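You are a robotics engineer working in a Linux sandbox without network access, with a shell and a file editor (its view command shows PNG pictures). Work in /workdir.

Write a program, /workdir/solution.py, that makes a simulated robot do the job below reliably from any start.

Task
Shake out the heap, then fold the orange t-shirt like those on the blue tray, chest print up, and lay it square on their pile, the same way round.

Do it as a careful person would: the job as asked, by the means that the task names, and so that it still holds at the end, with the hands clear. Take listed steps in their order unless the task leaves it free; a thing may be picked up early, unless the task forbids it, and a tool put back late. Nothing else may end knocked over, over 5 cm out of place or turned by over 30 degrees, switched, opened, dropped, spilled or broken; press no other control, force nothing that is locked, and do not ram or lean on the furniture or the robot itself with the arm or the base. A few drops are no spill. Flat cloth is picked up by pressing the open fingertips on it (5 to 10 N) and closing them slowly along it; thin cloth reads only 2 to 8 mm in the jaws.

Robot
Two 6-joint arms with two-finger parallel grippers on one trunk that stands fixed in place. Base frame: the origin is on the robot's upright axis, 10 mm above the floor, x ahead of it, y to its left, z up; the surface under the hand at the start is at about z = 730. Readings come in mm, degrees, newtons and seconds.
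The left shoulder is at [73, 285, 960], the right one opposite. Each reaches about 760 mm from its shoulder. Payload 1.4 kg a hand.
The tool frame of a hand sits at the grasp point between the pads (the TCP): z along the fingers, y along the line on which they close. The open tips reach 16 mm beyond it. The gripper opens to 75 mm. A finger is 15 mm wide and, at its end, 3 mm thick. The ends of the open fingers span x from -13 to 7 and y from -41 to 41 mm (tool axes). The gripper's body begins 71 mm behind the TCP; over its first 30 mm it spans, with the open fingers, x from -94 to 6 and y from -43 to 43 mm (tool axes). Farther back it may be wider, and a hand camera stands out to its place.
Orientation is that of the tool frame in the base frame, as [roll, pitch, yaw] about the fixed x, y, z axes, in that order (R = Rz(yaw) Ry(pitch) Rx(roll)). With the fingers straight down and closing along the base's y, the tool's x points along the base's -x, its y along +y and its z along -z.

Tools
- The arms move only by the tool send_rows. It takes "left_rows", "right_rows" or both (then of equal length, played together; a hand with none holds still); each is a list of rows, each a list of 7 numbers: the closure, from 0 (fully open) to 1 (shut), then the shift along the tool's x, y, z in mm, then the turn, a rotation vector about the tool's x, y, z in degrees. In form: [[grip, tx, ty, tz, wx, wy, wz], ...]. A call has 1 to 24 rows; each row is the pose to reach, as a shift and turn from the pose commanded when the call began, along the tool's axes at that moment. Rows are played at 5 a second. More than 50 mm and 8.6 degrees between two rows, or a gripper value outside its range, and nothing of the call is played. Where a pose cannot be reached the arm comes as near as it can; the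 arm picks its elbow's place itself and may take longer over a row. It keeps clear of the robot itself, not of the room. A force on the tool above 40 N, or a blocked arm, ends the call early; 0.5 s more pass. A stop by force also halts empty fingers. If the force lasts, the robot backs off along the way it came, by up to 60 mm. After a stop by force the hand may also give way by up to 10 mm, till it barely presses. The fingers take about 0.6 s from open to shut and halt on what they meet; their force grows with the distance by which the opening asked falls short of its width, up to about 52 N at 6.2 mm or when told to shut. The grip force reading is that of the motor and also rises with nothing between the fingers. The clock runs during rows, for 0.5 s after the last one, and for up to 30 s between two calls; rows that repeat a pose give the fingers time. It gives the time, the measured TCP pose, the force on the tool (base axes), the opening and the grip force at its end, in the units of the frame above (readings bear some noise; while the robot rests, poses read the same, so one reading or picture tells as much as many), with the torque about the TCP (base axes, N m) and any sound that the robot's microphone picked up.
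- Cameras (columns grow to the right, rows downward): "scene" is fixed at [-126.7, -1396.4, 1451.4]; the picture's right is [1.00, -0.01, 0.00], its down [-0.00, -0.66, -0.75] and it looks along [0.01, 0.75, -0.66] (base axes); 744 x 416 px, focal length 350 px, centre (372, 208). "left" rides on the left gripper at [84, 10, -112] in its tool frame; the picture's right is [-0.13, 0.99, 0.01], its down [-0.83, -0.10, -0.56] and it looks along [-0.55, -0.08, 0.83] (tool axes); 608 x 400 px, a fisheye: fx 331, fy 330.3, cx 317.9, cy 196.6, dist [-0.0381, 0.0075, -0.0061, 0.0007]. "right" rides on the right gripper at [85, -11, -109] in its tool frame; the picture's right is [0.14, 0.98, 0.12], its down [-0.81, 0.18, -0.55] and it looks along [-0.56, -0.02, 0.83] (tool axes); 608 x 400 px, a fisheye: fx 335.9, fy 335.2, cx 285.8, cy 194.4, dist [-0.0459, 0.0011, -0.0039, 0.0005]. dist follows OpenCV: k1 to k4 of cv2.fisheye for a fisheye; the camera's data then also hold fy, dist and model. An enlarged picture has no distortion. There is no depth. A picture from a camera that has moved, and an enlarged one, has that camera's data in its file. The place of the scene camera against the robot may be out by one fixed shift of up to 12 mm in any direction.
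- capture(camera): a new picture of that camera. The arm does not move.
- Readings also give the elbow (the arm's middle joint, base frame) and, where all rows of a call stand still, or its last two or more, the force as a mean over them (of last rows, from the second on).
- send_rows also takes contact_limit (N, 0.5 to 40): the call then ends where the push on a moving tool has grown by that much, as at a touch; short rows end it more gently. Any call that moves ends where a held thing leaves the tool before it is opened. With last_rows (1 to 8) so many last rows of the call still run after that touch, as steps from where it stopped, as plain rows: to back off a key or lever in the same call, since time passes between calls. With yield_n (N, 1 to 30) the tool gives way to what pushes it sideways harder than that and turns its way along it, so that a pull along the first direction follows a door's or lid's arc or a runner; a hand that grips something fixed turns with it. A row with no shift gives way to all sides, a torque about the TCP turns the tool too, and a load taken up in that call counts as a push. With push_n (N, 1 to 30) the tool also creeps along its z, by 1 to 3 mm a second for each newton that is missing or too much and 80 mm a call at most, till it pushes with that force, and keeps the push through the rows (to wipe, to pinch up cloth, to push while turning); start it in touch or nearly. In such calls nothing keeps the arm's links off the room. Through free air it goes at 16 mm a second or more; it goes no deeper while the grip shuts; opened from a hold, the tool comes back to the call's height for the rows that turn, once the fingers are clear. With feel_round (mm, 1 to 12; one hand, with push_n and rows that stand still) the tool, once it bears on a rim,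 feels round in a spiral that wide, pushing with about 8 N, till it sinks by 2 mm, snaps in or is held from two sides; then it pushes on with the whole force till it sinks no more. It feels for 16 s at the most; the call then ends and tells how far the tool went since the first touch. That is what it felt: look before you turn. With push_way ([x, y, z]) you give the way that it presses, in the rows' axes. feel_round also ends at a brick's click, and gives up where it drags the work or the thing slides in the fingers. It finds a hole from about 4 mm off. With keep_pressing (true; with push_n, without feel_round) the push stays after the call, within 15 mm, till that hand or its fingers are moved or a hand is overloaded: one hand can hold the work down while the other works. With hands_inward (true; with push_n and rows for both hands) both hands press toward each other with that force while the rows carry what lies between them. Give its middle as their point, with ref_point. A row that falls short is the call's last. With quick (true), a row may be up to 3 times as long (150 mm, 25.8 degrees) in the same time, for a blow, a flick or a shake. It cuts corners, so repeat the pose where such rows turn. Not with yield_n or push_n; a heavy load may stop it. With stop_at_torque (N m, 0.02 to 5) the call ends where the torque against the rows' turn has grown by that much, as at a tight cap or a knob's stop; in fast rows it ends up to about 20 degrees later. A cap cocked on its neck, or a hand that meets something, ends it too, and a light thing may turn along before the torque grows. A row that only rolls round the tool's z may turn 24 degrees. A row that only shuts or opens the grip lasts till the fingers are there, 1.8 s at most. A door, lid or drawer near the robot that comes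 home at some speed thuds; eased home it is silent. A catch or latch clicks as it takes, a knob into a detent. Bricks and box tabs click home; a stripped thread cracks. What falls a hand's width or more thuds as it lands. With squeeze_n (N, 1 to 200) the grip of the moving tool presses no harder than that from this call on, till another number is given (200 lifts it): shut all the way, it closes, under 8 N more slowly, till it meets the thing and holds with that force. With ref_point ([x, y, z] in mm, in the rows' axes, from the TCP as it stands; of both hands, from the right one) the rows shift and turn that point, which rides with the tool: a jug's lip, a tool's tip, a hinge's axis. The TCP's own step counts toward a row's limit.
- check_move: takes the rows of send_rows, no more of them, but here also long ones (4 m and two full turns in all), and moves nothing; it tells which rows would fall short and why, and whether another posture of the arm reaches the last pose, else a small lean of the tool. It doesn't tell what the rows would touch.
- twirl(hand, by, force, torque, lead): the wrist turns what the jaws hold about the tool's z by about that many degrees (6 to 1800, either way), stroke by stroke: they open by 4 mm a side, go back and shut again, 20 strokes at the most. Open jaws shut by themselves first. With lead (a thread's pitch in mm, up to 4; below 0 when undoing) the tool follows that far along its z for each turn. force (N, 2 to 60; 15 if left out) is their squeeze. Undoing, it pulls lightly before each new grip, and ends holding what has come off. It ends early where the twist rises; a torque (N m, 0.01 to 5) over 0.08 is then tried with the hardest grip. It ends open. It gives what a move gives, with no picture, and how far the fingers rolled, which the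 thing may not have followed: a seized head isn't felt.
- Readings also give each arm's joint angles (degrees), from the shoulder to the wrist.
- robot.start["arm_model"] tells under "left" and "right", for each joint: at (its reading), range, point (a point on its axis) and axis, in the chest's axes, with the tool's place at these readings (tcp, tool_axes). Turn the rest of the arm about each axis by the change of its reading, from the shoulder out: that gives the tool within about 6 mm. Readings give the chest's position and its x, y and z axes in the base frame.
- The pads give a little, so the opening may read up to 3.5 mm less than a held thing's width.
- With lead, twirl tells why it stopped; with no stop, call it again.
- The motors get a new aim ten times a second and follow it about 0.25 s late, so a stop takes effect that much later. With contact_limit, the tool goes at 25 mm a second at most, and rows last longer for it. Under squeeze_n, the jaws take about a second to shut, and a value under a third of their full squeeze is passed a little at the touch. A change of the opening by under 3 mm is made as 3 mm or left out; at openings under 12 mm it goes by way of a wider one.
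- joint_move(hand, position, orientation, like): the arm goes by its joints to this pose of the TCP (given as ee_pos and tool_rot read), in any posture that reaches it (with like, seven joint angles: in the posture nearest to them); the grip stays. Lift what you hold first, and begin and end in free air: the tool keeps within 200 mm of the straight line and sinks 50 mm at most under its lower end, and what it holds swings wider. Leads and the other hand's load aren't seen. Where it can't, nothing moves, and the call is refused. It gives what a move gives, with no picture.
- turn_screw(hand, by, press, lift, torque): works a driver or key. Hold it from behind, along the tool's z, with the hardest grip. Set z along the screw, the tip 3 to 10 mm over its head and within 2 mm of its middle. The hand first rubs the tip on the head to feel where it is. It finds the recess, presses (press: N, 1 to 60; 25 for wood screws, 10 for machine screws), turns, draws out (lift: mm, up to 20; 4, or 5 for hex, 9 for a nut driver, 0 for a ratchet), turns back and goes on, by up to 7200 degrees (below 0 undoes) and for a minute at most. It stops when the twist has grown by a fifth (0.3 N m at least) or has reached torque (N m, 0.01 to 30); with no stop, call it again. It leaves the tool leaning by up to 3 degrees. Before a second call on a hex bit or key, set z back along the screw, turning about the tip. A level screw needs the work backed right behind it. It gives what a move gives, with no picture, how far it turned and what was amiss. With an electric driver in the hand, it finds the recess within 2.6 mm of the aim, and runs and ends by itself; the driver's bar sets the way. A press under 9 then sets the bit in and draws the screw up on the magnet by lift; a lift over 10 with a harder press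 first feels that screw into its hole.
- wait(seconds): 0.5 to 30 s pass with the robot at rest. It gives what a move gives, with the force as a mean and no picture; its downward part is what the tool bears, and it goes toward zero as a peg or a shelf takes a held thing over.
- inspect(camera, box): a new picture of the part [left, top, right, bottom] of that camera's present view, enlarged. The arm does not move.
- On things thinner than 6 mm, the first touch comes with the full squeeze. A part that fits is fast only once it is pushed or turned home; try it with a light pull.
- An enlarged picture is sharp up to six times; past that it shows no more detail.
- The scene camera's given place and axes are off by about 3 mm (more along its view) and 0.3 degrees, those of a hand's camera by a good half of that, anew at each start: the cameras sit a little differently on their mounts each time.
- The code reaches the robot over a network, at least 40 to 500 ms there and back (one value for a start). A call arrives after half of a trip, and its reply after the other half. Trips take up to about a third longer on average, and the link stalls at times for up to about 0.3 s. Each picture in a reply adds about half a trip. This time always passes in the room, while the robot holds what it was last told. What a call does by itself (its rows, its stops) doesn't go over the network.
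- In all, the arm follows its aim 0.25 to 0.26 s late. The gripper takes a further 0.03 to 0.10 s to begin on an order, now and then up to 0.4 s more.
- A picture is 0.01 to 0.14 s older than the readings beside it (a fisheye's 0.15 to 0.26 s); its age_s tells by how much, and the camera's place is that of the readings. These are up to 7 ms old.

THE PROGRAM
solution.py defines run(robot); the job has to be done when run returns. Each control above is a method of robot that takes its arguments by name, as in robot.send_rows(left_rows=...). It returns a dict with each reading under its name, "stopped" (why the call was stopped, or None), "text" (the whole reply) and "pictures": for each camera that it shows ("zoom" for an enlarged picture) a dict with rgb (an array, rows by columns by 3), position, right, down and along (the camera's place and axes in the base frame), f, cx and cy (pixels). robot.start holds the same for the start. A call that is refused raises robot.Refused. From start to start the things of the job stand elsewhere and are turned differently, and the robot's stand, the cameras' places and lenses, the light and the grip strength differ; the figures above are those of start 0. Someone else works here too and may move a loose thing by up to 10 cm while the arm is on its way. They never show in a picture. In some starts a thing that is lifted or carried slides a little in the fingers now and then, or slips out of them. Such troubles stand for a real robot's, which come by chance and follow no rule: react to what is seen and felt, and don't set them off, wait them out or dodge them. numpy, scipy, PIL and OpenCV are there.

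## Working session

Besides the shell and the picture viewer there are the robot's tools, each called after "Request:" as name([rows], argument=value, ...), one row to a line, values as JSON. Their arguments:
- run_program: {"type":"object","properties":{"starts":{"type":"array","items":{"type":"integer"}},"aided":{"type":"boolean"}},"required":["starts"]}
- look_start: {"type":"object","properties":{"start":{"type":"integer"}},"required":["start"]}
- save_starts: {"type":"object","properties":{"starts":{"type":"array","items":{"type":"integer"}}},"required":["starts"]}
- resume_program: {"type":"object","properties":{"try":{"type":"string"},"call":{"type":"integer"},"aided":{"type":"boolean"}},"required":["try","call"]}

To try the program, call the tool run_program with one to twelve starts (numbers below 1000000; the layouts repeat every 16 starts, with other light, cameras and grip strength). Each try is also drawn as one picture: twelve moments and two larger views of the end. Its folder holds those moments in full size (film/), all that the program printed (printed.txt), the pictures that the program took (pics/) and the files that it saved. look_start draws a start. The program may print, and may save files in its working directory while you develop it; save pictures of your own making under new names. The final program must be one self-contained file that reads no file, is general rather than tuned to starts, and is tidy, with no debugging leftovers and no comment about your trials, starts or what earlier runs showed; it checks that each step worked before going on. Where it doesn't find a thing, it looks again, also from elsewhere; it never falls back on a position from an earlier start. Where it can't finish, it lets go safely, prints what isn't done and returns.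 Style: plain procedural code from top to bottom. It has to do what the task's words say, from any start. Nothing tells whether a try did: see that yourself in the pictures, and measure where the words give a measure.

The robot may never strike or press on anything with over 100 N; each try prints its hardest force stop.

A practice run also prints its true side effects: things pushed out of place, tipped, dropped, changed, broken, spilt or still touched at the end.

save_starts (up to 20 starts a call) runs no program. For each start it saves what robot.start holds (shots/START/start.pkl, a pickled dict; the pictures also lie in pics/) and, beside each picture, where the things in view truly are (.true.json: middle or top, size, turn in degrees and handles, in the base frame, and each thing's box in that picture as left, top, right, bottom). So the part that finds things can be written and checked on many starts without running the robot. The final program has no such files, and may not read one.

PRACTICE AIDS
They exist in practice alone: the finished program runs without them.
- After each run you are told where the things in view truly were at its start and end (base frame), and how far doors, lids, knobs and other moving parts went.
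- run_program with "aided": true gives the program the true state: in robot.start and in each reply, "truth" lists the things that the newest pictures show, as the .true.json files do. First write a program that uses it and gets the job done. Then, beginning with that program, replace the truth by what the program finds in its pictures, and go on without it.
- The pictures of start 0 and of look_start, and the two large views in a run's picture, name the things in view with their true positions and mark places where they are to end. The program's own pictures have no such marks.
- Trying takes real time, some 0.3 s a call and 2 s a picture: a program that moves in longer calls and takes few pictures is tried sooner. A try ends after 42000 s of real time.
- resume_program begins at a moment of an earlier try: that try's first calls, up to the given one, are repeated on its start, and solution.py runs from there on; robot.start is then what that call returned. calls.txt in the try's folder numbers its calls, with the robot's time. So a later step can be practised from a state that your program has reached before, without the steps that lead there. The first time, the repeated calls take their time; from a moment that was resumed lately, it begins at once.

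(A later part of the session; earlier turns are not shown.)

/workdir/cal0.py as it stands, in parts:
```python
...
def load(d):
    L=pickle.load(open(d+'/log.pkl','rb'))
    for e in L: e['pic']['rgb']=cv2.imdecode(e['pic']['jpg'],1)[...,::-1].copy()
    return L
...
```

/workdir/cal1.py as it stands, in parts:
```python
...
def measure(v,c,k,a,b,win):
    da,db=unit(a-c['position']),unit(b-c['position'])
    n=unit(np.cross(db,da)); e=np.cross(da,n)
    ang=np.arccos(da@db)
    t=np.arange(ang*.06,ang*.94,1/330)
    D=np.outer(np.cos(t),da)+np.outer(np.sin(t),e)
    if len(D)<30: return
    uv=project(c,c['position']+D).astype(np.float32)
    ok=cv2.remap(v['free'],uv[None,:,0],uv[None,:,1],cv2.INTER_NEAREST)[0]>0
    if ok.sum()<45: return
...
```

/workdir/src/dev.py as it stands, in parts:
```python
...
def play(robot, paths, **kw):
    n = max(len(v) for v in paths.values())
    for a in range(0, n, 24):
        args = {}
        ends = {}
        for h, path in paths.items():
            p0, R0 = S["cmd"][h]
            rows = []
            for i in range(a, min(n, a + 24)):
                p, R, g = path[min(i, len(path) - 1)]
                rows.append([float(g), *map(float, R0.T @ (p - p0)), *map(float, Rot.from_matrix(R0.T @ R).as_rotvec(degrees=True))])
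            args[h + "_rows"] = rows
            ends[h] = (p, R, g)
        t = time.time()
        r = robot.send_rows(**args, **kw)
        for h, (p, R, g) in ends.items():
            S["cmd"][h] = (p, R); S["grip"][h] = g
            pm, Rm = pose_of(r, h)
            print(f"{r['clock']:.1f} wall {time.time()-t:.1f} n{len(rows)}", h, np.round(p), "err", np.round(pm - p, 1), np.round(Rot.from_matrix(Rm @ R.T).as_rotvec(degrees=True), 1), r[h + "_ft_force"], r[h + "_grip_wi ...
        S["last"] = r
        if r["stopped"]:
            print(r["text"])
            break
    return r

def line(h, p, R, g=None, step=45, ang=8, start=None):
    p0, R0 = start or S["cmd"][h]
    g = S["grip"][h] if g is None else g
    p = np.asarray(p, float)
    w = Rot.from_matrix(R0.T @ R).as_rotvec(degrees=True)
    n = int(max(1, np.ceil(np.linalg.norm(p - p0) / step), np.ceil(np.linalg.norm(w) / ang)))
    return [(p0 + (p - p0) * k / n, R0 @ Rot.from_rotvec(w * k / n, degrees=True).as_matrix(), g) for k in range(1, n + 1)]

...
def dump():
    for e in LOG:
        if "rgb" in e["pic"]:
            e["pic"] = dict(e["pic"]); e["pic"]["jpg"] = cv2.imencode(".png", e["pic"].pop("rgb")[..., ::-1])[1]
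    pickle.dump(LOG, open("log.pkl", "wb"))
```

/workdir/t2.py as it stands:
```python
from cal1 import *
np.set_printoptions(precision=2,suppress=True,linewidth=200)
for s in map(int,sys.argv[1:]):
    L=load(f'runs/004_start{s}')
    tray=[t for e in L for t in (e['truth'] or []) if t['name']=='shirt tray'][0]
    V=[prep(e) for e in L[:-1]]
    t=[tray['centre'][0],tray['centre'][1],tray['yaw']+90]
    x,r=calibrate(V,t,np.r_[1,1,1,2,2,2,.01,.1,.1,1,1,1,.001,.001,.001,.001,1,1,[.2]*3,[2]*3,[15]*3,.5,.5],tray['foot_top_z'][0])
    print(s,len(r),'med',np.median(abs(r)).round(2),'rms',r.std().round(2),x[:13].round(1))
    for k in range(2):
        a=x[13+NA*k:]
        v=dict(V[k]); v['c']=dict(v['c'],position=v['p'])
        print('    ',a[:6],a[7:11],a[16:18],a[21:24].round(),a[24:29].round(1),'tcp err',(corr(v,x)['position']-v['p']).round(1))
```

```bash
cd /workdir; mkdir -p old; cp src/base.py old/base.py; mv cal0.py cal1.py t1.py t2.py src/e1.py src/e2.py src/dev.py old/; rm src/base.py
cat > src/a_arm.py <<'EOF'
import numpy as np
import cv2
from scipy import ndimage
from scipy.spatial.transform import Rotation

HANDS = ("left", "right")
MIRROR = np.array([-1, 1, 1, 1, -1, -1])

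# Arm geometry in mm and degrees, joint stiffness in N m per radian.
FOOT = {"left": np.array([60.0, 300.0, 960.0]), "right": np.array([60.0, -300.0, 960.0])}
SHOULDER, UPPER, FORE, FORE_BEND, WRIST, FINGER, TCP_OFFSET = 20.0, 264.0, 252.2, 13.77, 74.1, 166.2, 44.3
Q_MIN = np.array([-140.0, -88.0, 20.0, -88.0, -88.0, -118.0])
Q_MAX = np.array([140.0, 118.0, 165.0, 88.0, 88.0, 118.0])
STIFFNESS = np.array([80.0, 80.0, 80.0, 10.0, 10.0, 10.0])
LINK_MASS = np.array([0.0, 1.3, 0.9, 0.45, 0.35, 0.6])
TIP = np.array([3.0, 0.0, 16.0])
HAND_CORNERS = np.array([[102, 0, -95], [102, 0, -128], [-94, 60, -71], [-94, -60, -71], [6, 60, -71], [6, -60, -71]], float)
HAND_BALLS = np.array([[-5, 0, -10, 28], [-35, 0, -55, 45], [-44, 30, -95, 52], [-44, -30, -95, 52], [-60, 0, -165, 60],
                       [84, 0, -110, 28], [30, 0, -115, 20]], float)
FINGERS_DOWN = np.diag([-1.0, 1.0, -1.0])


class Trouble(Exception):
    """A step could not be carried out as planned."""


# ---------------------------------------------------------------- geometry

def unit(v):
    v = np.asarray(v, float)
    return v / np.maximum(np.linalg.norm(v, axis=-1, keepdims=True), 1e-9)


def length(v):
    return np.linalg.norm(v, axis=-1)


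def heading(v):
    return np.degrees(np.arctan2(v[..., 1], v[..., 0]))


def direction(degrees):
    return np.stack([np.cos(np.radians(degrees)), np.sin(np.radians(degrees))], -1)


def wrap(degrees, period=360.0):
    return (degrees + period / 2) % period - period / 2


def turn(axis, degrees):
    """Rotation matrices about the axis x (0), y (1) or z (2)."""
    a = np.radians(np.asarray(degrees, float))
    i, j = (axis + 1) % 3, (axis + 2) % 3
    R = np.zeros(a.shape + (3, 3))
    R[..., axis, axis] = 1
    R[..., i, i] = R[..., j, j] = np.cos(a)
    R[..., j, i] = np.sin(a)
    R[..., i, j] = -np.sin(a)
    return R


def attitude(yaw, tilt, roll=0.0):
    """Tool axes with the fingers leaning by tilt from straight down toward the heading yaw."""
    return turn(2, yaw) @ turn(1, -np.asarray(tilt, float)) @ FINGERS_DOWN @ turn(2, roll)


def forward(hand, q):
    """TCP position, tool axes, and a point on and the direction of each joint axis."""
    A = turn(2, q[0])
    lean = np.cumsum(q[1:4]) - [0, FORE_BEND, 0]
    links = (A @ turn(1, lean))[:, :, 2] * [[UPPER], [FORE], [WRIST]]
    points = FOOT[hand] + np.cumsum([np.zeros(3), SHOULDER * A[:, 0], *links, np.zeros(3)], 0)
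    B = A @ turn(1, lean[2])
    R = B @ turn(0, -q[4]) @ turn(2, q[5])
    axes = np.array([A[:, 2], A[:, 1], A[:, 1], A[:, 1], -B[:, 0], R[:, 2]])
    return points[5] + R @ [TCP_OFFSET, 0, FINGER], R, points, axes


def inverse(hand, p, R):
    """Joint angles for TCP poses; beyond the arm's length the elbow's angle falls below its range."""
    w = p - R @ [TCP_OFFSET, 0, FINGER] - FOOT[hand]
    q1 = heading(w)
    local = turn(2, -q1) @ R
    q5 = np.degrees(np.arcsin(np.clip(local[..., 1, 2], -1, 1)))
    lean = wrap(np.degrees(np.arctan2(local[..., 0, 2], local[..., 2, 2])) - 110) + 110
    r = length(w[..., :2]) - SHOULDER - WRIST * np.sin(np.radians(lean))
    h = w[..., 2] - WRIST * np.cos(np.radians(lean))
    span = np.hypot(r, h)
    bend = np.arccos(np.clip((span ** 2 - UPPER ** 2 - FORE ** 2) / (2 * UPPER * FORE), -1, 1))
    q2 = np.degrees(np.arctan2(r, h) - np.arctan2(FORE * np.sin(bend), UPPER + FORE * np.cos(bend)))
    q3 = np.degrees(bend) + FORE_BEND - np.maximum(span - UPPER - FORE, 0)
    q6 = heading((turn(0, q5) @ turn(1, -lean) @ local)[..., :, 0])
    return np.stack([q1, q2, q3, lean - q2 - q3, q5, q6], -1)


def gravity_torque(R, points, axes):
    middles = np.array([points[0], points[1:3].mean(0), points[2:4].mean(0), points[4] + 40 * axes[4],
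                        points[4] + 30 * R[:, 2], points[4] + R @ [5, 0, 85]])
    weights = np.outer(LINK_MASS, [0, 0, -9.81e-3])
    moments = np.cross(middles[None] - points[:, None], weights[None]) * np.triu(np.ones((6, 6)))[..., None]
    return (moments.sum(1) * axes).sum(1)


def joint_error(errors, torque):
    """True minus read joint angles: offsets, sag under gravity, and play in the wrist."""
    return errors[:6] + errors[6:12] * torque + np.eye(6)[4] * errors[12] * np.tanh(torque[4] / 0.05)


def foot_turn(errors):
    return turn(0, errors[16]) @ turn(1, errors[17])


def true_pose(rig, hand, q):
    """Where the fingertips and the tool's axes truly are when the motors read q."""
    errors = rig["errors"][hand]
    p, R = forward(hand, q + joint_error(errors, gravity_torque(*forward(hand, q)[1:])))[:2]
    T = foot_turn(errors)
    return FOOT[hand] + errors[13:16] + T @ (p + R @ TIP - FOOT[hand]), T @ R


def true_joints(rig, hand, tip, R):
    errors = rig["errors"][hand]
    T = foot_turn(errors)
    return inverse(hand, (tip - R @ TIP - FOOT[hand] - errors[13:16]) @ T + FOOT[hand], T.T @ R)


def motor_joints(rig, hand, tip, R, force=(0.0, 0.0, 0.0)):
    """The angles to command so that the fingertips are at tip and exert this force."""
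    q = true_joints(rig, hand, np.asarray(tip, float), R)
    p, R, points, axes = forward(hand, q)
    torque = np.cross(axes, p + R @ TIP - points) @ force / 1000
    q = q - joint_error(rig["errors"][hand], gravity_torque(R, points, axes)) + np.degrees(torque / STIFFNESS)
    return np.clip(q, Q_MIN + 0.5, Q_MAX - 0.5)


def leeway(rig, hand, tip, R):
    """The least distance to a joint's limit (degrees) or of the hand's body to the table (mm)."""
    q = true_joints(rig, hand, tip, R) - rig["errors"][hand][:6]
    body = tip[..., 2] + (R[..., 2, :] @ (HAND_CORNERS - TIP).T).min(-1) - rig["table_z"] - 6
    return np.minimum(np.minimum(q - Q_MIN, Q_MAX - q).min(-1), body)


def arm_balls(hand, q):
    p, R, points, _ = forward(hand, q)
    arm = np.linspace(points[2], points[3], 4)
    return np.vstack([p + HAND_BALLS[:, :3] @ R.T, arm]), np.r_[HAND_BALLS[:, 3], 55, 40, 40, 50]


def gap_between_arms(q_left, q_right):
    (a, ra), (b, rb) = arm_balls("left", q_left), arm_balls("right", q_right)
    return (length(a[:, None] - b[None]) - ra[:, None] - rb[None]).min()


# ---------------------------------------------------------------- moving

def read_pose(reply, hand):
    R = Rotation.from_euler("xyz", reply[hand + "_tool_rot"], degrees=True).as_matrix()
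    return np.array(reply[hand + "_ee_pos"], float), R


def read_joints(rig, hand):
    return inverse(hand, *read_pose(rig["reply"], hand))


def fingertips(rig, hand):
    return true_pose(rig, hand, read_joints(rig, hand))[0]


def step_size(hand, a, b):
    """The step between two sets of joint angles, as a share of the longest ordinary row."""
    (pa, Ra), (pb, Rb) = forward(hand, a)[:2], forward(hand, b)[:2]
    return max(length(pa - pb) / 49, np.degrees(Rotation.from_matrix(Ra.T @ Rb).magnitude()) / 8.4)


def play(rig, plans):
    """Plays rows of six joint angles and a closure, for one hand or both."""
    count = max(len(plan) for plan in plans.values())
    plans = {hand: np.array([rig["aim"][hand], *plan, *[plan[-1]] * (count - len(plan))]) for hand, plan in plans.items()}
    sizes = [max(step_size(hand, plan[i], plan[i + 1]) for hand, plan in plans.items()) for i in range(count)]
    times = np.concatenate([np.linspace(i, i + 1, int(size / 2.9 * (1 if size < 2.9 else 1.2)) + 2)[1:] for i, size in enumerate(sizes)])
    for first in range(0, len(times), 24):
        rows = {}
        for hand, plan in plans.items():
            p0, R0 = forward(hand, rig["aim"][hand])[:2]
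            rows[hand + "_rows"] = []
            for row in np.stack([np.interp(times[first:first + 24], range(count + 1), column) for column in plan.T], 1):
                p, R = forward(hand, row)[:2]
                spin = Rotation.from_matrix(R0.T @ R).as_rotvec(degrees=True)
                rows[hand + "_rows"].append(np.r_[np.clip(row[6], 0, 1), (p - p0) @ R0, spin].tolist())
                rig["aim"][hand] = row
        rig["reply"] = rig["robot"].send_rows(quick=bool(max(sizes) > 1), **rows)
        astray = [hand for hand in plans if np.abs(read_joints(rig, hand) - rig["aim"][hand][:6]).max() > 25]
        if rig["reply"]["stopped"] or astray:
            for hand in plans:
                rig["aim"][hand] = np.r_[read_joints(rig, hand), rig["aim"][hand][6]]
            raise Trouble(f"a move ended early ({rig['reply']['stopped'] or 'it fell short'})")


def joint_path(hand, start, goal, pace=1.6):
    steps = np.linspace(start[:6], goal[:6], 9)
    count = int(8 * max(step_size(hand, a, b) for a, b in zip(steps, steps[1:])) / pace) + 1
    count = max(count, int(np.abs(goal[:6] - start[:6]).max() / 20) + 1)
    return [np.r_[q, goal[6]] for q in np.linspace(start[:6], goal[:6], count + 1)[1:]]


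def go(rig, goals, rest=0):
    """Moves the joints straight to their goals (six angles and a closure for each hand)."""
    plans = {hand: joint_path(hand, rig["aim"][hand], np.asarray(goal, float)) for hand, goal in goals.items()}
    play(rig, {hand: plan + plan[-1:] * rest for hand, plan in plans.items()})


YAWS, TILTS = np.meshgrid(np.arange(-170.0, 171, 5), np.arange(-40.0, 131, 5), indexing="ij")


def plan_attitudes(rig, hand, tips, start, wish=None, rolls=None):
    """Yaw and tilt for each point of a path, so that all are in reach and the wrist turns little.

    wish gives a yaw, a tilt and their two weights for each point. Also returns the least leeway."""
    tips = np.asarray(tips, float)
    rolls = np.zeros(len(tips)) if rolls is None else rolls
    effort = np.arange(-5, 6) ** 2 * 0.25
    kernel = effort[:, None] + effort[None]
    totals = []
    for i, tip in enumerate(tips):
        room = leeway(rig, hand, tip, attitude(YAWS, TILTS, rolls[i]))
        cost = 0.1 * np.maximum(12 - room, 0) ** 2 + 200 * (room < 1) + 0.003 * np.maximum(TILTS - 85, 0) ** 2
        if wish is not None:
            cost = cost + wish[i][2] * (YAWS - wish[i][0]) ** 2 + wish[i][3] * (TILTS - wish[i][1]) ** 2
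        if totals:
            cost = cost + ndimage.grey_erosion(totals[-1], structure=-kernel, mode="nearest")
        else:
            cost = cost + 0.01 * ((YAWS - start[0]) ** 2 + (TILTS - start[1]) ** 2)
        totals.append(cost)
    chosen = []
    for cost in totals[::-1]:
        if chosen:
            cost = cost + 0.01 * ((YAWS - chosen[-1][0]) ** 2 + (TILTS - chosen[-1][1]) ** 2)
        best = np.argmin(cost)
        chosen.append((YAWS.flat[best], TILTS.flat[best]))
    chosen = np.array(chosen[::-1])
    smooth = ndimage.convolve1d(chosen, [0.25, 0.5, 0.25], axis=0, mode="nearest")
    fits = leeway(rig, hand, tips, attitude(*smooth.T, rolls)) > 3
    chosen[:-1][fits[:-1]] = smooth[:-1][fits[:-1]]
    return chosen, leeway(rig, hand, tips, attitude(*chosen.T, rolls)).min()
EOF
cat > src/b_see.py <<'EOF'


# ---------------------------------------------------------------- cameras

# Postures of the right arm for looking; the left arm takes their mirror images.
SURVEY = np.array([[0, -10, 88, 85, 0, 0], [0, 0, 65, 86, -20, -100], [15, 15, 50, 86, 10, -100], [-10, 25, 50, 80, 0, -90],
                   [15, 35, 55, 80, 0, -45], [10, 40, 50, 50, 10, -20], [-20, 15, 90, 60, 0, 30], [-20, 15, 50, 86, 0, 90],
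                   [5, 15, 50, 86, 0, 100], [0, 0, 65, 86, 20, 100]], float)
# The view from above: x at its top, y at its left, mm a pixel, rows and columns.
MAP_X, MAP_Y, MAP_MM, MAP_SHAPE = 1100.0, 720.0, 2.0, (520, 740)
# Expected size of an arm's errors: joint offsets, sag, play, shift and lean of its foot, turn and shift of its camera.
ARM_GUESS = np.r_[np.zeros(6), 0, 0.06, 0.03, 0.35, 0, 0, 0.2, 0, 0, 0, 0, -0.4, np.zeros(6)]
ARM_SPREAD = np.r_[0.5, 0.6, 0.6, 3, 2, 2.5, 0.01, 0.05, 0.05, 0.5, 0.7, 0.01, 0.3, 14, 8, 5, 0.3, 0.4, 0.2, 0.2, 0.2, 2, 2, 2]


def project(cam, points):
    """Pixels of points in the base frame."""
    d = np.asarray(points, float) - cam["position"]
    x, y, z = d @ cam["right"], d @ cam["down"], d @ cam["along"]
    if cam.get("model") == "fisheye":
        r = np.hypot(x, y) + 1e-9
        t = np.minimum(np.arctan2(r, z), 1.5)
        scale = t * np.polyval([*cam["dist"][::-1], 1], t * t) / r
    else:
        scale = 1 / np.maximum(z, 1e-3)
    return np.stack([cam["cx"] + cam["f"] * x * scale, cam["cy"] + cam.get("fy", cam["f"]) * y * scale], -1)


def sample(image, pixels, how=cv2.INTER_LINEAR):
    return cv2.remap(image, np.clip(pixels, -9, 9999).astype(np.float32), None, how)


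def orangeness(rgb):
    level = rgb.astype(np.float32) + 4
    rest = level[..., 1:].mean(-1)
    return (level[..., 0] - rest) / (level[..., 0] + rest)


def take_view(rig, hand, box=None):
    """A picture of a hand's camera, with the arm's posture and the pixels that its shut fingers leave free."""
    if box is None:
        cam = rig["robot"].capture(camera=hand)["pictures"][hand]
    else:
        cam = rig["robot"].inspect(camera=hand, box=[int(v) for v in box])["pictures"]["zoom"]
    p, R = read_pose(rig["reply"], hand)
    free = np.ones(cam["rgb"].shape[:2], np.uint8)
    for part in ([[8, -5, 22], [8, 5, 22], [8, 38, -71], [8, -38, -71]], [[10, -62, -62], [10, 62, -62], [10, 62, -150], [10, -62, -150]]):
        corners = p + np.array(part, float) @ R.T
        rim = np.vstack([np.linspace(a, b, 12) for a, b in zip(corners, np.roll(corners, -1, 0))])
        cv2.fillPoly(free, [np.clip(project(cam, rim), -9999, 9999).astype(np.int32)], 0)
    if box is None:
        v, u = np.indices(free.shape)
        free[np.hypot(u - cam["cx"], v - cam["cy"]) > 0.98 * cam["f"]] = 0
    free[[0, 1, -2, -1]] = free[:, [0, 1, -2, -1]] = 0
    q = read_joints(rig, hand)
    return {"hand": hand, "cam": cam, "q": q, "read": (p, R), "torque": gravity_torque(*forward(hand, q)[1:]), "free": free}


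def true_camera(view, errors):
    """The camera's data corrected for the arm's errors."""
    hand, cam, (p0, R0) = view["hand"], dict(view["cam"]), view["read"]
    p, R = forward(hand, view["q"] + joint_error(errors, view["torque"]))[:2]
    T = foot_turn(errors)
    cam["turn"] = T @ R @ turn(0, errors[18]) @ turn(1, errors[19]) @ turn(2, errors[20]) @ R0.T
    cam["position"] = FOOT[hand] + errors[13:16] + T @ (p - FOOT[hand] + R @ ((cam["position"] - p0) @ R0 + errors[21:24]))
    for axis in ("right", "down", "along"):
        cam[axis] = cam["turn"] @ cam[axis]
    return cam


def to_map(xy):
    xy = np.asarray(xy, float)
    return np.stack([MAP_Y - xy[..., 1], MAP_X - xy[..., 0]], -1) / MAP_MM


def from_map(pixels):
    pixels = np.asarray(pixels, float) * MAP_MM
    return np.stack([MAP_X - pixels[..., 1], MAP_Y - pixels[..., 0]], -1)


def at_height(xy, z):
    xy = np.asarray(xy, float)[..., :2]
    return np.concatenate([xy, np.broadcast_to(z, xy.shape[:-1])[..., None]], -1)


MAP_POINTS = from_map(np.stack(np.indices(MAP_SHAPE)[::-1], -1))


def map_polygon(corners):
    return cv2.fillPoly(np.zeros(MAP_SHAPE, np.uint8), [np.round(to_map(corners)).astype(np.int32)], 1) > 0


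def grow(mask, mm):
    """Widens a mask of the view from above by so many mm, or narrows it."""
    if mm < 0:
        return ~grow(~mask, -mm)
    return cv2.distanceTransform((~mask).astype(np.uint8), cv2.DIST_L2, 5) * MAP_MM <= mm


def largest_blob(mask):
    labels, count = ndimage.label(mask)
    return labels == 1 + np.argmax(np.bincount(labels.ravel(), minlength=2)[1:]) if count else mask


# ---------------------------------------------------------------- calibration on the table's and the tray's edges

def room_corners(room):
    near, far, right, left, yaw, z, _, tray_x, tray_y, tray_yaw, tray_width, tray_length, rim = room
    table = np.array([[near, right, z], [near, left, z], [far, left, z], [far, right, z]]) @ turn(2, yaw).T
    tray = np.array([[-1, -1, 0], [-1, 1, 0], [1, 1, 0], [1, -1, 0]]) * [tray_length / 2, tray_width / 2, 0]
    return table, tray @ turn(2, tray_yaw).T + [tray_x, tray_y, z + rim]


def room_lines(room):
    """The table's three free edges, the foot and top of its upstand, and the tray's four rims."""
    table, tray = room_corners(room)
    ends = np.vstack([table, table + [0, 0, room[6]], tray])
    return ends[[[0, 1], [1, 2], [3, 0], [2, 3], [6, 7], [8, 9], [9, 10], [10, 11], [11, 8]]]


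def find_line(view, cam, kind, ends, window):
    """Two viewing rays on the straight edge that lies within so many pixels of where it is expected."""
    first, last = unit(ends - cam["position"])
    normal = unit(np.cross(last, first))
    span = np.arccos(first @ last)
    angles = np.arange(0.06 * span, 0.94 * span, 1 / cam["f"])
    along = np.outer(np.cos(angles), first) + np.outer(np.sin(angles), np.cross(first, normal))
    if len(along) < 45:
        return None
    seen = np.flatnonzero(sample(view["free"], project(cam, cam["position"] + along)[None], cv2.INTER_NEAREST))
    if len(seen) < 45:
        return None
    along = along[seen[0]:seen[-1] + 1]
    bins = min(24, len(along) // 8)
    along = along[:len(along) // bins * bins]
    across = np.arange(-window - 2, window + 3)
    pixels = project(cam, cam["position"] + along + across[:, None, None] / cam["f"] * normal)
    usable = sample(view["free" if kind > 4 else "bare"], pixels, cv2.INTER_NEAREST)
    slope = (np.gradient(sample(view["log"], pixels), axis=0) * usable[..., None]).reshape(len(across), bins, -1, 3).mean(2)
    if kind < 3:
        edge = np.sqrt(slope.mean(-1) ** 2 + 4 * slope.var(-1)) / 0.02
    elif kind < 5:
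        edge = slope.mean(-1) / (0.1 if kind == 4 else -0.1)
    else:
        outside = np.roll(sample(view["bare"], pixels, cv2.INTER_NEAREST), -3, 0).reshape(len(across), bins, -1).mean(2)
        edge = slope @ [10, 14, -20] * outside
    edge = np.maximum(edge, 0) / (1 + np.abs(edge))
    shifts = np.arange(-window, window + 0.01, max(0.25, window / 30))
    shares = (np.arange(bins) + 0.5) / bins
    score = sum(np.interp(shifts[:, None] * (1 - s) + shifts * s, across, edge[:, j]) for j, s in enumerate(shares))
    score *= len(along) / len(seen) / bins
    i, j = np.unravel_index(np.argmax(score * (1 - 0.15 * (shifts[:, None] ** 2 + shifts ** 2) / max(window, 12) ** 2)), score.shape)
    if score[i, j] < 0.2:
        return None
    return unit(along[[0, -1]] + np.outer(shifts[[i, j]] / cam["f"], normal)) @ cam["turn"]


def line_misses(values, found):
    """How far, in pixels, the edges found lie from those of the model, and how far the model moves the hands."""
    lines, misses = room_lines(values[:13]), []
    errors = dict(zip(HANDS, values[13:].reshape(2, -1)))
    for view, kinds, rays in found:
        cam = true_camera(view, errors[view["hand"]])
        normals = unit(np.cross(lines[kinds, 0] - cam["position"], lines[kinds, 1] - cam["position"]))
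        misses.append(cam["f"] * (rays @ cam["turn"].T * normals).sum(1))
    upright = np.array([0.0, 0, 100, 80, 0, 0])
    for hand in HANDS:
        p, R = forward(hand, upright)[:2]
        misses.append((true_pose({"errors": errors}, hand, upright)[0] - p - R @ TIP) / 7)
    return np.concatenate(misses)


def find_tray(views, z):
    """Middle, yaw, width and length of the blue rim round something orange, or None."""
    guesses = []
    for view in views:
        pixels = project(view["cam"], at_height(MAP_POINTS, z + 10))
        rgb, free = sample(view["cam"]["rgb"], pixels), sample(view["free"], pixels, cv2.INTER_NEAREST) > 0
        level = np.log(cv2.blur(rgb, (3, 3)) + 6.0)
        blueness, cloth = level @ [-0.6, -0.4, 1.0], orangeness(rgb) > 0.2
        near_cloth = grow(cloth, 70) & ~cloth & free
        if near_cloth.sum() < 500:
            continue
        blue = (blueness > np.percentile(blueness[near_cloth], 30) + 0.3) & grow(cloth, 45) & free & ~cloth
        labels, _ = ndimage.label(grow(grow(grow(blue | cloth, 6), -24), 18))
        votes = np.bincount(labels[blue], minlength=2)[1:]
        blob = labels == 1 + np.argmax(votes)
        if votes.max() < 300:
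            continue
        middle, sides, angle = cv2.minAreaRect(MAP_POINTS[blob].astype(np.float32))
        yaw = wrap(angle + (0 if sides[0] > sides[1] else 90), 180)
        hidden = (grow(blob, 12) & ~blob & ~free).sum() / max((grow(blob, 12) & ~blob).sum(), 1)
        if hidden < 0.3 and 1.1 < max(sides) / min(sides) < 1.5 and length(view["cam"]["position"][:2] - middle) < 450:
            guesses.append([*middle, yaw, min(sides), max(sides)])
    return np.median(guesses, 0) if guesses else None


def calibrate(rig, views):
    """Fits the table, the tray and both arms' errors to the edges in the views; tells whether they fit."""
    tray = find_tray(views, 735.0)
    if tray is None:
        return False
    for view in views:
        view["log"] = np.log(cv2.GaussianBlur(view["cam"]["rgb"].astype(np.float32), (0, 0), 0.7) + 25)
        view["bare"] = view["free"] * cv2.erode((orangeness(view["cam"]["rgb"]) < 0.15).astype(np.uint8), np.ones((5, 5)))
    guess = np.r_[240, 1045, -600, 600, 0, 735, 70, tray, 10, ARM_GUESS, ARM_GUESS]
    spread = np.r_[30, 30, 30, 30, 5, 15, 10, 30, 30, 5, 20, 20, 2, ARM_SPREAD, ARM_SPREAD]
    values = guess.copy()
    for window in (45, 40, 30, 16, 8, 5, 3):
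        found = []
        for view in views:
            cam = true_camera(view, values[13:].reshape(2, -1)[HANDS.index(view["hand"])])
            lines = [(kind, find_line(view, cam, kind, ends, window)) for kind, ends in enumerate(room_lines(values[:13]))]
            lines = [line for line in lines if line[1] is not None]
            if lines:
                found.append((view, np.repeat([kind for kind, _ in lines], 2), np.vstack([rays for _, rays in lines])))
        misses = line_misses(values, found)
        J = np.stack([(line_misses(values + 0.01 * nudge, found) - misses) / 0.01 for nudge in np.diag(spread)], 1)
        step = np.zeros(len(values))
        for _ in range(15):
            weights = np.r_[1 / (max(window / 8, 0.6) ** 2 + (misses + J @ step)[:-6] ** 2), np.ones(6)]
            step = np.linalg.solve(J.T * weights @ J + np.eye(len(values)), -J.T @ (weights * misses) - (values - guess) / spread)
        values += step * spread
    misses = np.abs(line_misses(values, found))
    rig["errors"] = dict(zip(HANDS, values[13:].reshape(2, -1)))
    table, tray = room_corners(values[:13])
    rig.update(room=values[:13], table=table[:, :2], tray=tray[:, :2], table_z=values[5], table_yaw=values[4])
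    rig["fit"] = (len(misses), np.median(misses), (misses < 1).sum())
    return (misses < 1).sum() > 6 * len(views)


def survey(rig):
    """Looks at the table from many postures and calibrates on it."""
    for nudge in (0, 8, -8):
        views = []
        for q in SURVEY + [-abs(nudge), 0, 0, 0, nudge, 0]:
            go(rig, {"left": np.r_[q * MIRROR, 1], "right": np.r_[q, 1]}, rest=1)
            views += [take_view(rig, hand) for hand in HANDS]
        if calibrate(rig, views):
            return views
    raise Trouble("the table and the blue tray were not found")
EOF
cat > build.sh <<'EOF'
#!/bin/bash
# build.sh parts... -> solution.py
cd /workdir; cat "$@" > solution.py; python3 -m py_compile solution.py
EOF
chmod +x build.sh; ./build.sh src/a_arm.py src/b_see.py
cat > t3.py <<'EOF'
import sys,pickle,time
from solution import *
np.set_printoptions(precision=1,suppress=True,linewidth=200)
class Fake:
    def capture(s,camera): return {'pictures':{camera:s.pic}}
for s in map(int,sys.argv[1:]):
    L=pickle.load(open(f'runs/004_start{s}/log.pkl','rb'))
    rig={'robot':Fake()};V=[]
    for e in L[2:-1]:
        e['pic']['rgb']=cv2.imdecode(e['pic']['jpg'],1)[...,::-1].copy()
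        rig['robot'].pic=e['pic'];rig['reply']=e['read'];V.append(take_view(rig,e['cam']))
    tray=[t for e in L for t in (e['truth'] or []) if t['name']=='shirt tray'][0]
    t=time.time();g=find_tray(V,735);ok=calibrate(rig,V)
    print(s,ok,np.array(rig['fit']),round(time.time()-t),g,rig['room'],'T',tray['centre'][:2],tray['yaw']+90,tray['foot_top_z'][0])
    del rig['robot']; pickle.dump(rig,open(f'v/rig{s}.pkl','wb'))
    R=attitude(20,30);q=motor_joints(rig,'right',[600,-100,740],R);p,R2=true_pose(rig,'right',q); assert length(p-[600,-100,740])<1.5 and abs(R-R2).max()<.01,(p,q)
EOF
export OMP_NUM_THREADS=1 OPENBLAS_NUM_THREADS=1; python3 t3.py 9 4 1 3 5 8 > a.log 2>&1 & python3 t3.py 2 7 6 10 11 12 > b.log 2>&1; wait; cat a.log b.log
```

```text
/workdir/solution.py:341: RuntimeWarning: overflow encountered in multiply
  return cv2.distanceTransform((~mask).astype(np.uint8), cv2.DIST_L2, 5) * MAP_MM <= mm
9 True [216.   0. 202.] 4 [528.5 412.4   0.3 319.7 399.5] [ 247.5 1052.3 -584.8  611.     1.5  731.1   68.9  523.8  395.8   -0.4  319.4  397.3    8.9] T [522.0, 398.0] 0.0 734.0
4 True [224.    0.1 205. ] 4 [539.9 361.2   6.6 320.4 406.9] [ 242.4 1049.6 -587.6  614.7    1.4  729.6   69.8  520.2  351.2    7.5  318.4  398.3    8.4] T [520.0, 352.0] 8.0 733.0
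1 True [226.    0.2 185. ] 4 [557.4 345.9  12.9 328.9 415.4] [ 248.5 1054.3 -582.4  615.7   -0.2  731.7   69.4  511.1  346.1   14.6  316.8  397.5    8.3] T [514.0, 347.0] 14.0 734.0
3 True [210.    0.1 184. ] 4 [469.7 384.3  10.4 308.7 385.7] [ 255.2 1063.4 -612.9  585.6    5.8  725.8   69.1  482.5  378.3   11.   316.9  397.3    9.3] T [479.0, 379.0] 11.0 731.0
5 True [224.    0.1 204. ] 4 [553.4 329.6  10.5 332.  415.9] [ 225.1 1031.7 -581.6  615.4   -6.4  729.5   70.2  515.4  324.     9.8  316.6  397.5    8.8] T [513.0, 327.0] 10.0 731.0
8 True [210.   0. 199.] 4 [456.7 341.9   7.6 313.3 393.3] [ 238.  1047.3 -601.2  598.4    5.   729.8   68.5  448.1  363.9    5.7  316.2  396.3    8.3] T [447.0, 364.0] 5.0 732.0
2 True [226.    0.1 200. ] 4 [478.2 381.8 -10.6 325.1 404.3] [ 227.4 1032.3 -588.7  607.1    4.5  736.    69.3  452.4  370.9  -11.3  316.7  396.5    8. ] T [453.0, 373.0] -11.0 737.0
7 True [212.   0. 200.] 4 [538.2 302.1  -7.9 304.7 372.7] [ 240.4 1045.6 -580.   614.    -6.5  729.6   69.   563.8  293.2   -8.7  316.3  394.1    9.9] T [562.0, 297.0] -9.0 732.0
6 True [208.    0.1 191. ] 4 [487.4 394.6 -12.3 308.9 385.9] [ 244.9 1051.9 -614.4  584.4    4.6  735.4   69.1  500.8  410.5   -9.6  316.1  395.3    9. ] T [504.0, 409.0] -10.0 741.0
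10 True [198.    0.1 164. ] 4 [464.2 334.8 -16.3 318.2 389. ] [ 229.4 1035.3 -613.9  584.    -1.5  746.6   69.4  493.7  339.5  -15.9  314.9  394.9    9.5] T [494.0, 341.0] -16.0 749.0
11 True [216.   0. 200.] 4 [522.4 369.6   3.8 309.5 388.8] [ 244.5 1049.8 -606.4  587.8   -0.8  731.1   68.8  534.1  357.1    4.8  316.   396.7    8.9] T [531.0, 360.0] 5.0 734.0
12 True [208.    0.1 195. ] 4 [561.2 360.8 -14.9 336.  411.3] [ 230.8 1038.9 -583.6  615.1    0.3  744.3   69.5  529.2  359.   -14.5  316.2  397.3    7.8] T [531.0, 360.0] -15.0 745.0
```

```bash
cd /workdir && ls -la . src runs v | head -120 && cat build.sh
```

```text
.:
total 132
drwxr-xr-x 11 agent agent  4096 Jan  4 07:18 .
drwxr-xr-x 22 root  root   4096 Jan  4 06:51 ..
drwx------  3 agent agent  4096 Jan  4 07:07 .config
drwxr-xr-x  2 agent agent  4096 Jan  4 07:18 __pycache__
-rw-r--r--  1 agent agent  1246 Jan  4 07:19 a.log
-rw-r--r--  1 agent agent  1092 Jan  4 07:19 b.log
-rwxr-xr-x  1 agent agent   118 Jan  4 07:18 build.sh
-rw-r--r--  1 agent agent   904 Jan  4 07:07 mont.py
drwxr-xr-x  2 agent agent  4096 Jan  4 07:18 old
drwxr-xr-x  2 agent agent  4096 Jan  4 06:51 pics
drwxr-xr-x 15 agent agent  4096 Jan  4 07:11 runs
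drwxr-xr-x 18 agent agent  4096 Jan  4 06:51 shots
-rw-r--r--  1 agent agent 23081 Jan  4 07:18 solution.py
drwxr-xr-x  2 agent agent  4096 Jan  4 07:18 src
drwxr-xr-x  3 agent agent  4096 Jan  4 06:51 start0
-rw-r--r--  1 agent agent   989 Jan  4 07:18 t3.py
-rw-r--r--  1 agent agent 34494 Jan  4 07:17 top.log
drwxr-xr-x  2 agent agent  4096 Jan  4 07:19 v

runs:
total 60
drwxr-xr-x 15 agent agent 4096 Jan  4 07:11 .
drwxr-xr-x 11 agent agent 4096 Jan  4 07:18 ..
drwxr-xr-x  4 agent agent 4096 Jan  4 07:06 003_start0
drwxr-xr-x  4 agent agent 4096 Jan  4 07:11 004_start1
drwxr-xr-x  4 agent agent 4096 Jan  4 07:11 004_start10
drwxr-xr-x  4 agent agent 4096 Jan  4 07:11 004_start11
drwxr-xr-x  4 agent agent 4096 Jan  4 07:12 004_start12
drwxr-xr-x  4 agent agent 4096 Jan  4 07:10 004_start2
drwxr-xr-x  4 agent agent 4096 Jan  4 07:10 004_start3
drwxr-xr-x  4 agent agent 4096 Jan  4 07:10 004_start4
drwxr-xr-x  4 agent agent 4096 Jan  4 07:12 004_start5
drwxr-xr-x  4 agent agent 4096 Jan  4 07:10 004_start6
drwxr-xr-x  4 agent agent 4096 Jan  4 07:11 004_start7
drwxr-xr-x  4 agent agent 4096 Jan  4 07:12 004_start8
drwxr-xr-x  4 agent agent 4096 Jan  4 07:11 004_start9

src:
total 32
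drwxr-xr-x  2 agent agent  4096 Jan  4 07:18 .
drwxr-xr-x 11 agent agent  4096 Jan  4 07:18 ..
-rw-r--r--  1 agent agent 10922 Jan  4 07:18 a_arm.py
-rw-r--r--  1 agent agent 12159 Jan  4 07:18 b_see.py

v:
total 9496
drwxr-xr-x  2 agent agent   4096 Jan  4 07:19 .
drwxr-xr-x 11 agent agent   4096 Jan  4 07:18 ..
-rw-r--r--  1 agent agent 525149 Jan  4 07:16 cal1.jpg
-rw-r--r--  1 agent agent 470117 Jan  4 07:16 cal10.jpg
-rw-r--r--  1 agent agent 528444 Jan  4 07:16 cal11.jpg
-rw-r--r--  1 agent agent 494121 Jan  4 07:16 cal12.jpg
-rw-r--r--  1 agent agent 516324 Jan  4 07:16 cal2.jpg
-rw-r--r--  1 agent agent 457544 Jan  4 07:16 cal3.jpg
-rw-r--r--  1 agent agent 511841 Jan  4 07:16 cal4.jpg
-rw-r--r--  1 agent agent 546869 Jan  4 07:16 cal5.jpg
-rw-r--r--  1 agent agent 478642 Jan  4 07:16 cal6.jpg
-rw-r--r--  1 agent agent 582170 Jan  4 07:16 cal7.jpg
-rw-r--r--  1 agent agent 494961 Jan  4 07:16 cal8.jpg
-rw-r--r--  1 agent agent 436769 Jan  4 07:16 cal9.jpg
-rw-r--r--  1 agent agent 571218 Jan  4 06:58 lefts.jpg
-rw-r--r--  1 agent agent 483086 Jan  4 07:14 m.jpg
-rw-r--r--  1 agent agent  98942 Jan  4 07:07 m2.jpg
-rw-r--r--  1 agent agent   2619 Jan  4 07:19 rig1.pkl
-rw-r--r--  1 agent agent   2619 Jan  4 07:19 rig10.pkl
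-rw-r--r--  1 agent agent   2619 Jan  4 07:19 rig11.pkl
-rw-r--r--  1 agent agent   2619 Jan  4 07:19 rig12.pkl
-rw-r--r--  1 agent agent   2619 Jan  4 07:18 rig2.pkl
-rw-r--r--  1 agent agent   2619 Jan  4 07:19 rig3.pkl
-rw-r--r--  1 agent agent   2619 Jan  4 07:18 rig4.pkl
-rw-r--r--  1 agent agent   2619 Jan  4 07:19 rig5.pkl
-rw-r--r--  1 agent agent   2619 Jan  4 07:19 rig6.pkl
-rw-r--r--  1 agent agent   2619 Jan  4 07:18 rig7.pkl
-rw-r--r--  1 agent agent   2619 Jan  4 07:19 rig8.pkl
-rw-r--r--  1 agent agent   2619 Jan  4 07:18 rig9.pkl
-rw-r--r--  1 agent agent 774620 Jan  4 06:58 scenes0.jpg
-rw-r--r--  1 agent agent 774713 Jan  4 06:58 scenes1.jpg
-rw-r--r--  1 agent agent 882457 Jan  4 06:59 tops.jpg
#!/bin/bash
# build.sh parts... -> solution.py
cd /workdir; cat "$@" > solution.py; python3 -m py_compile solution.py
```

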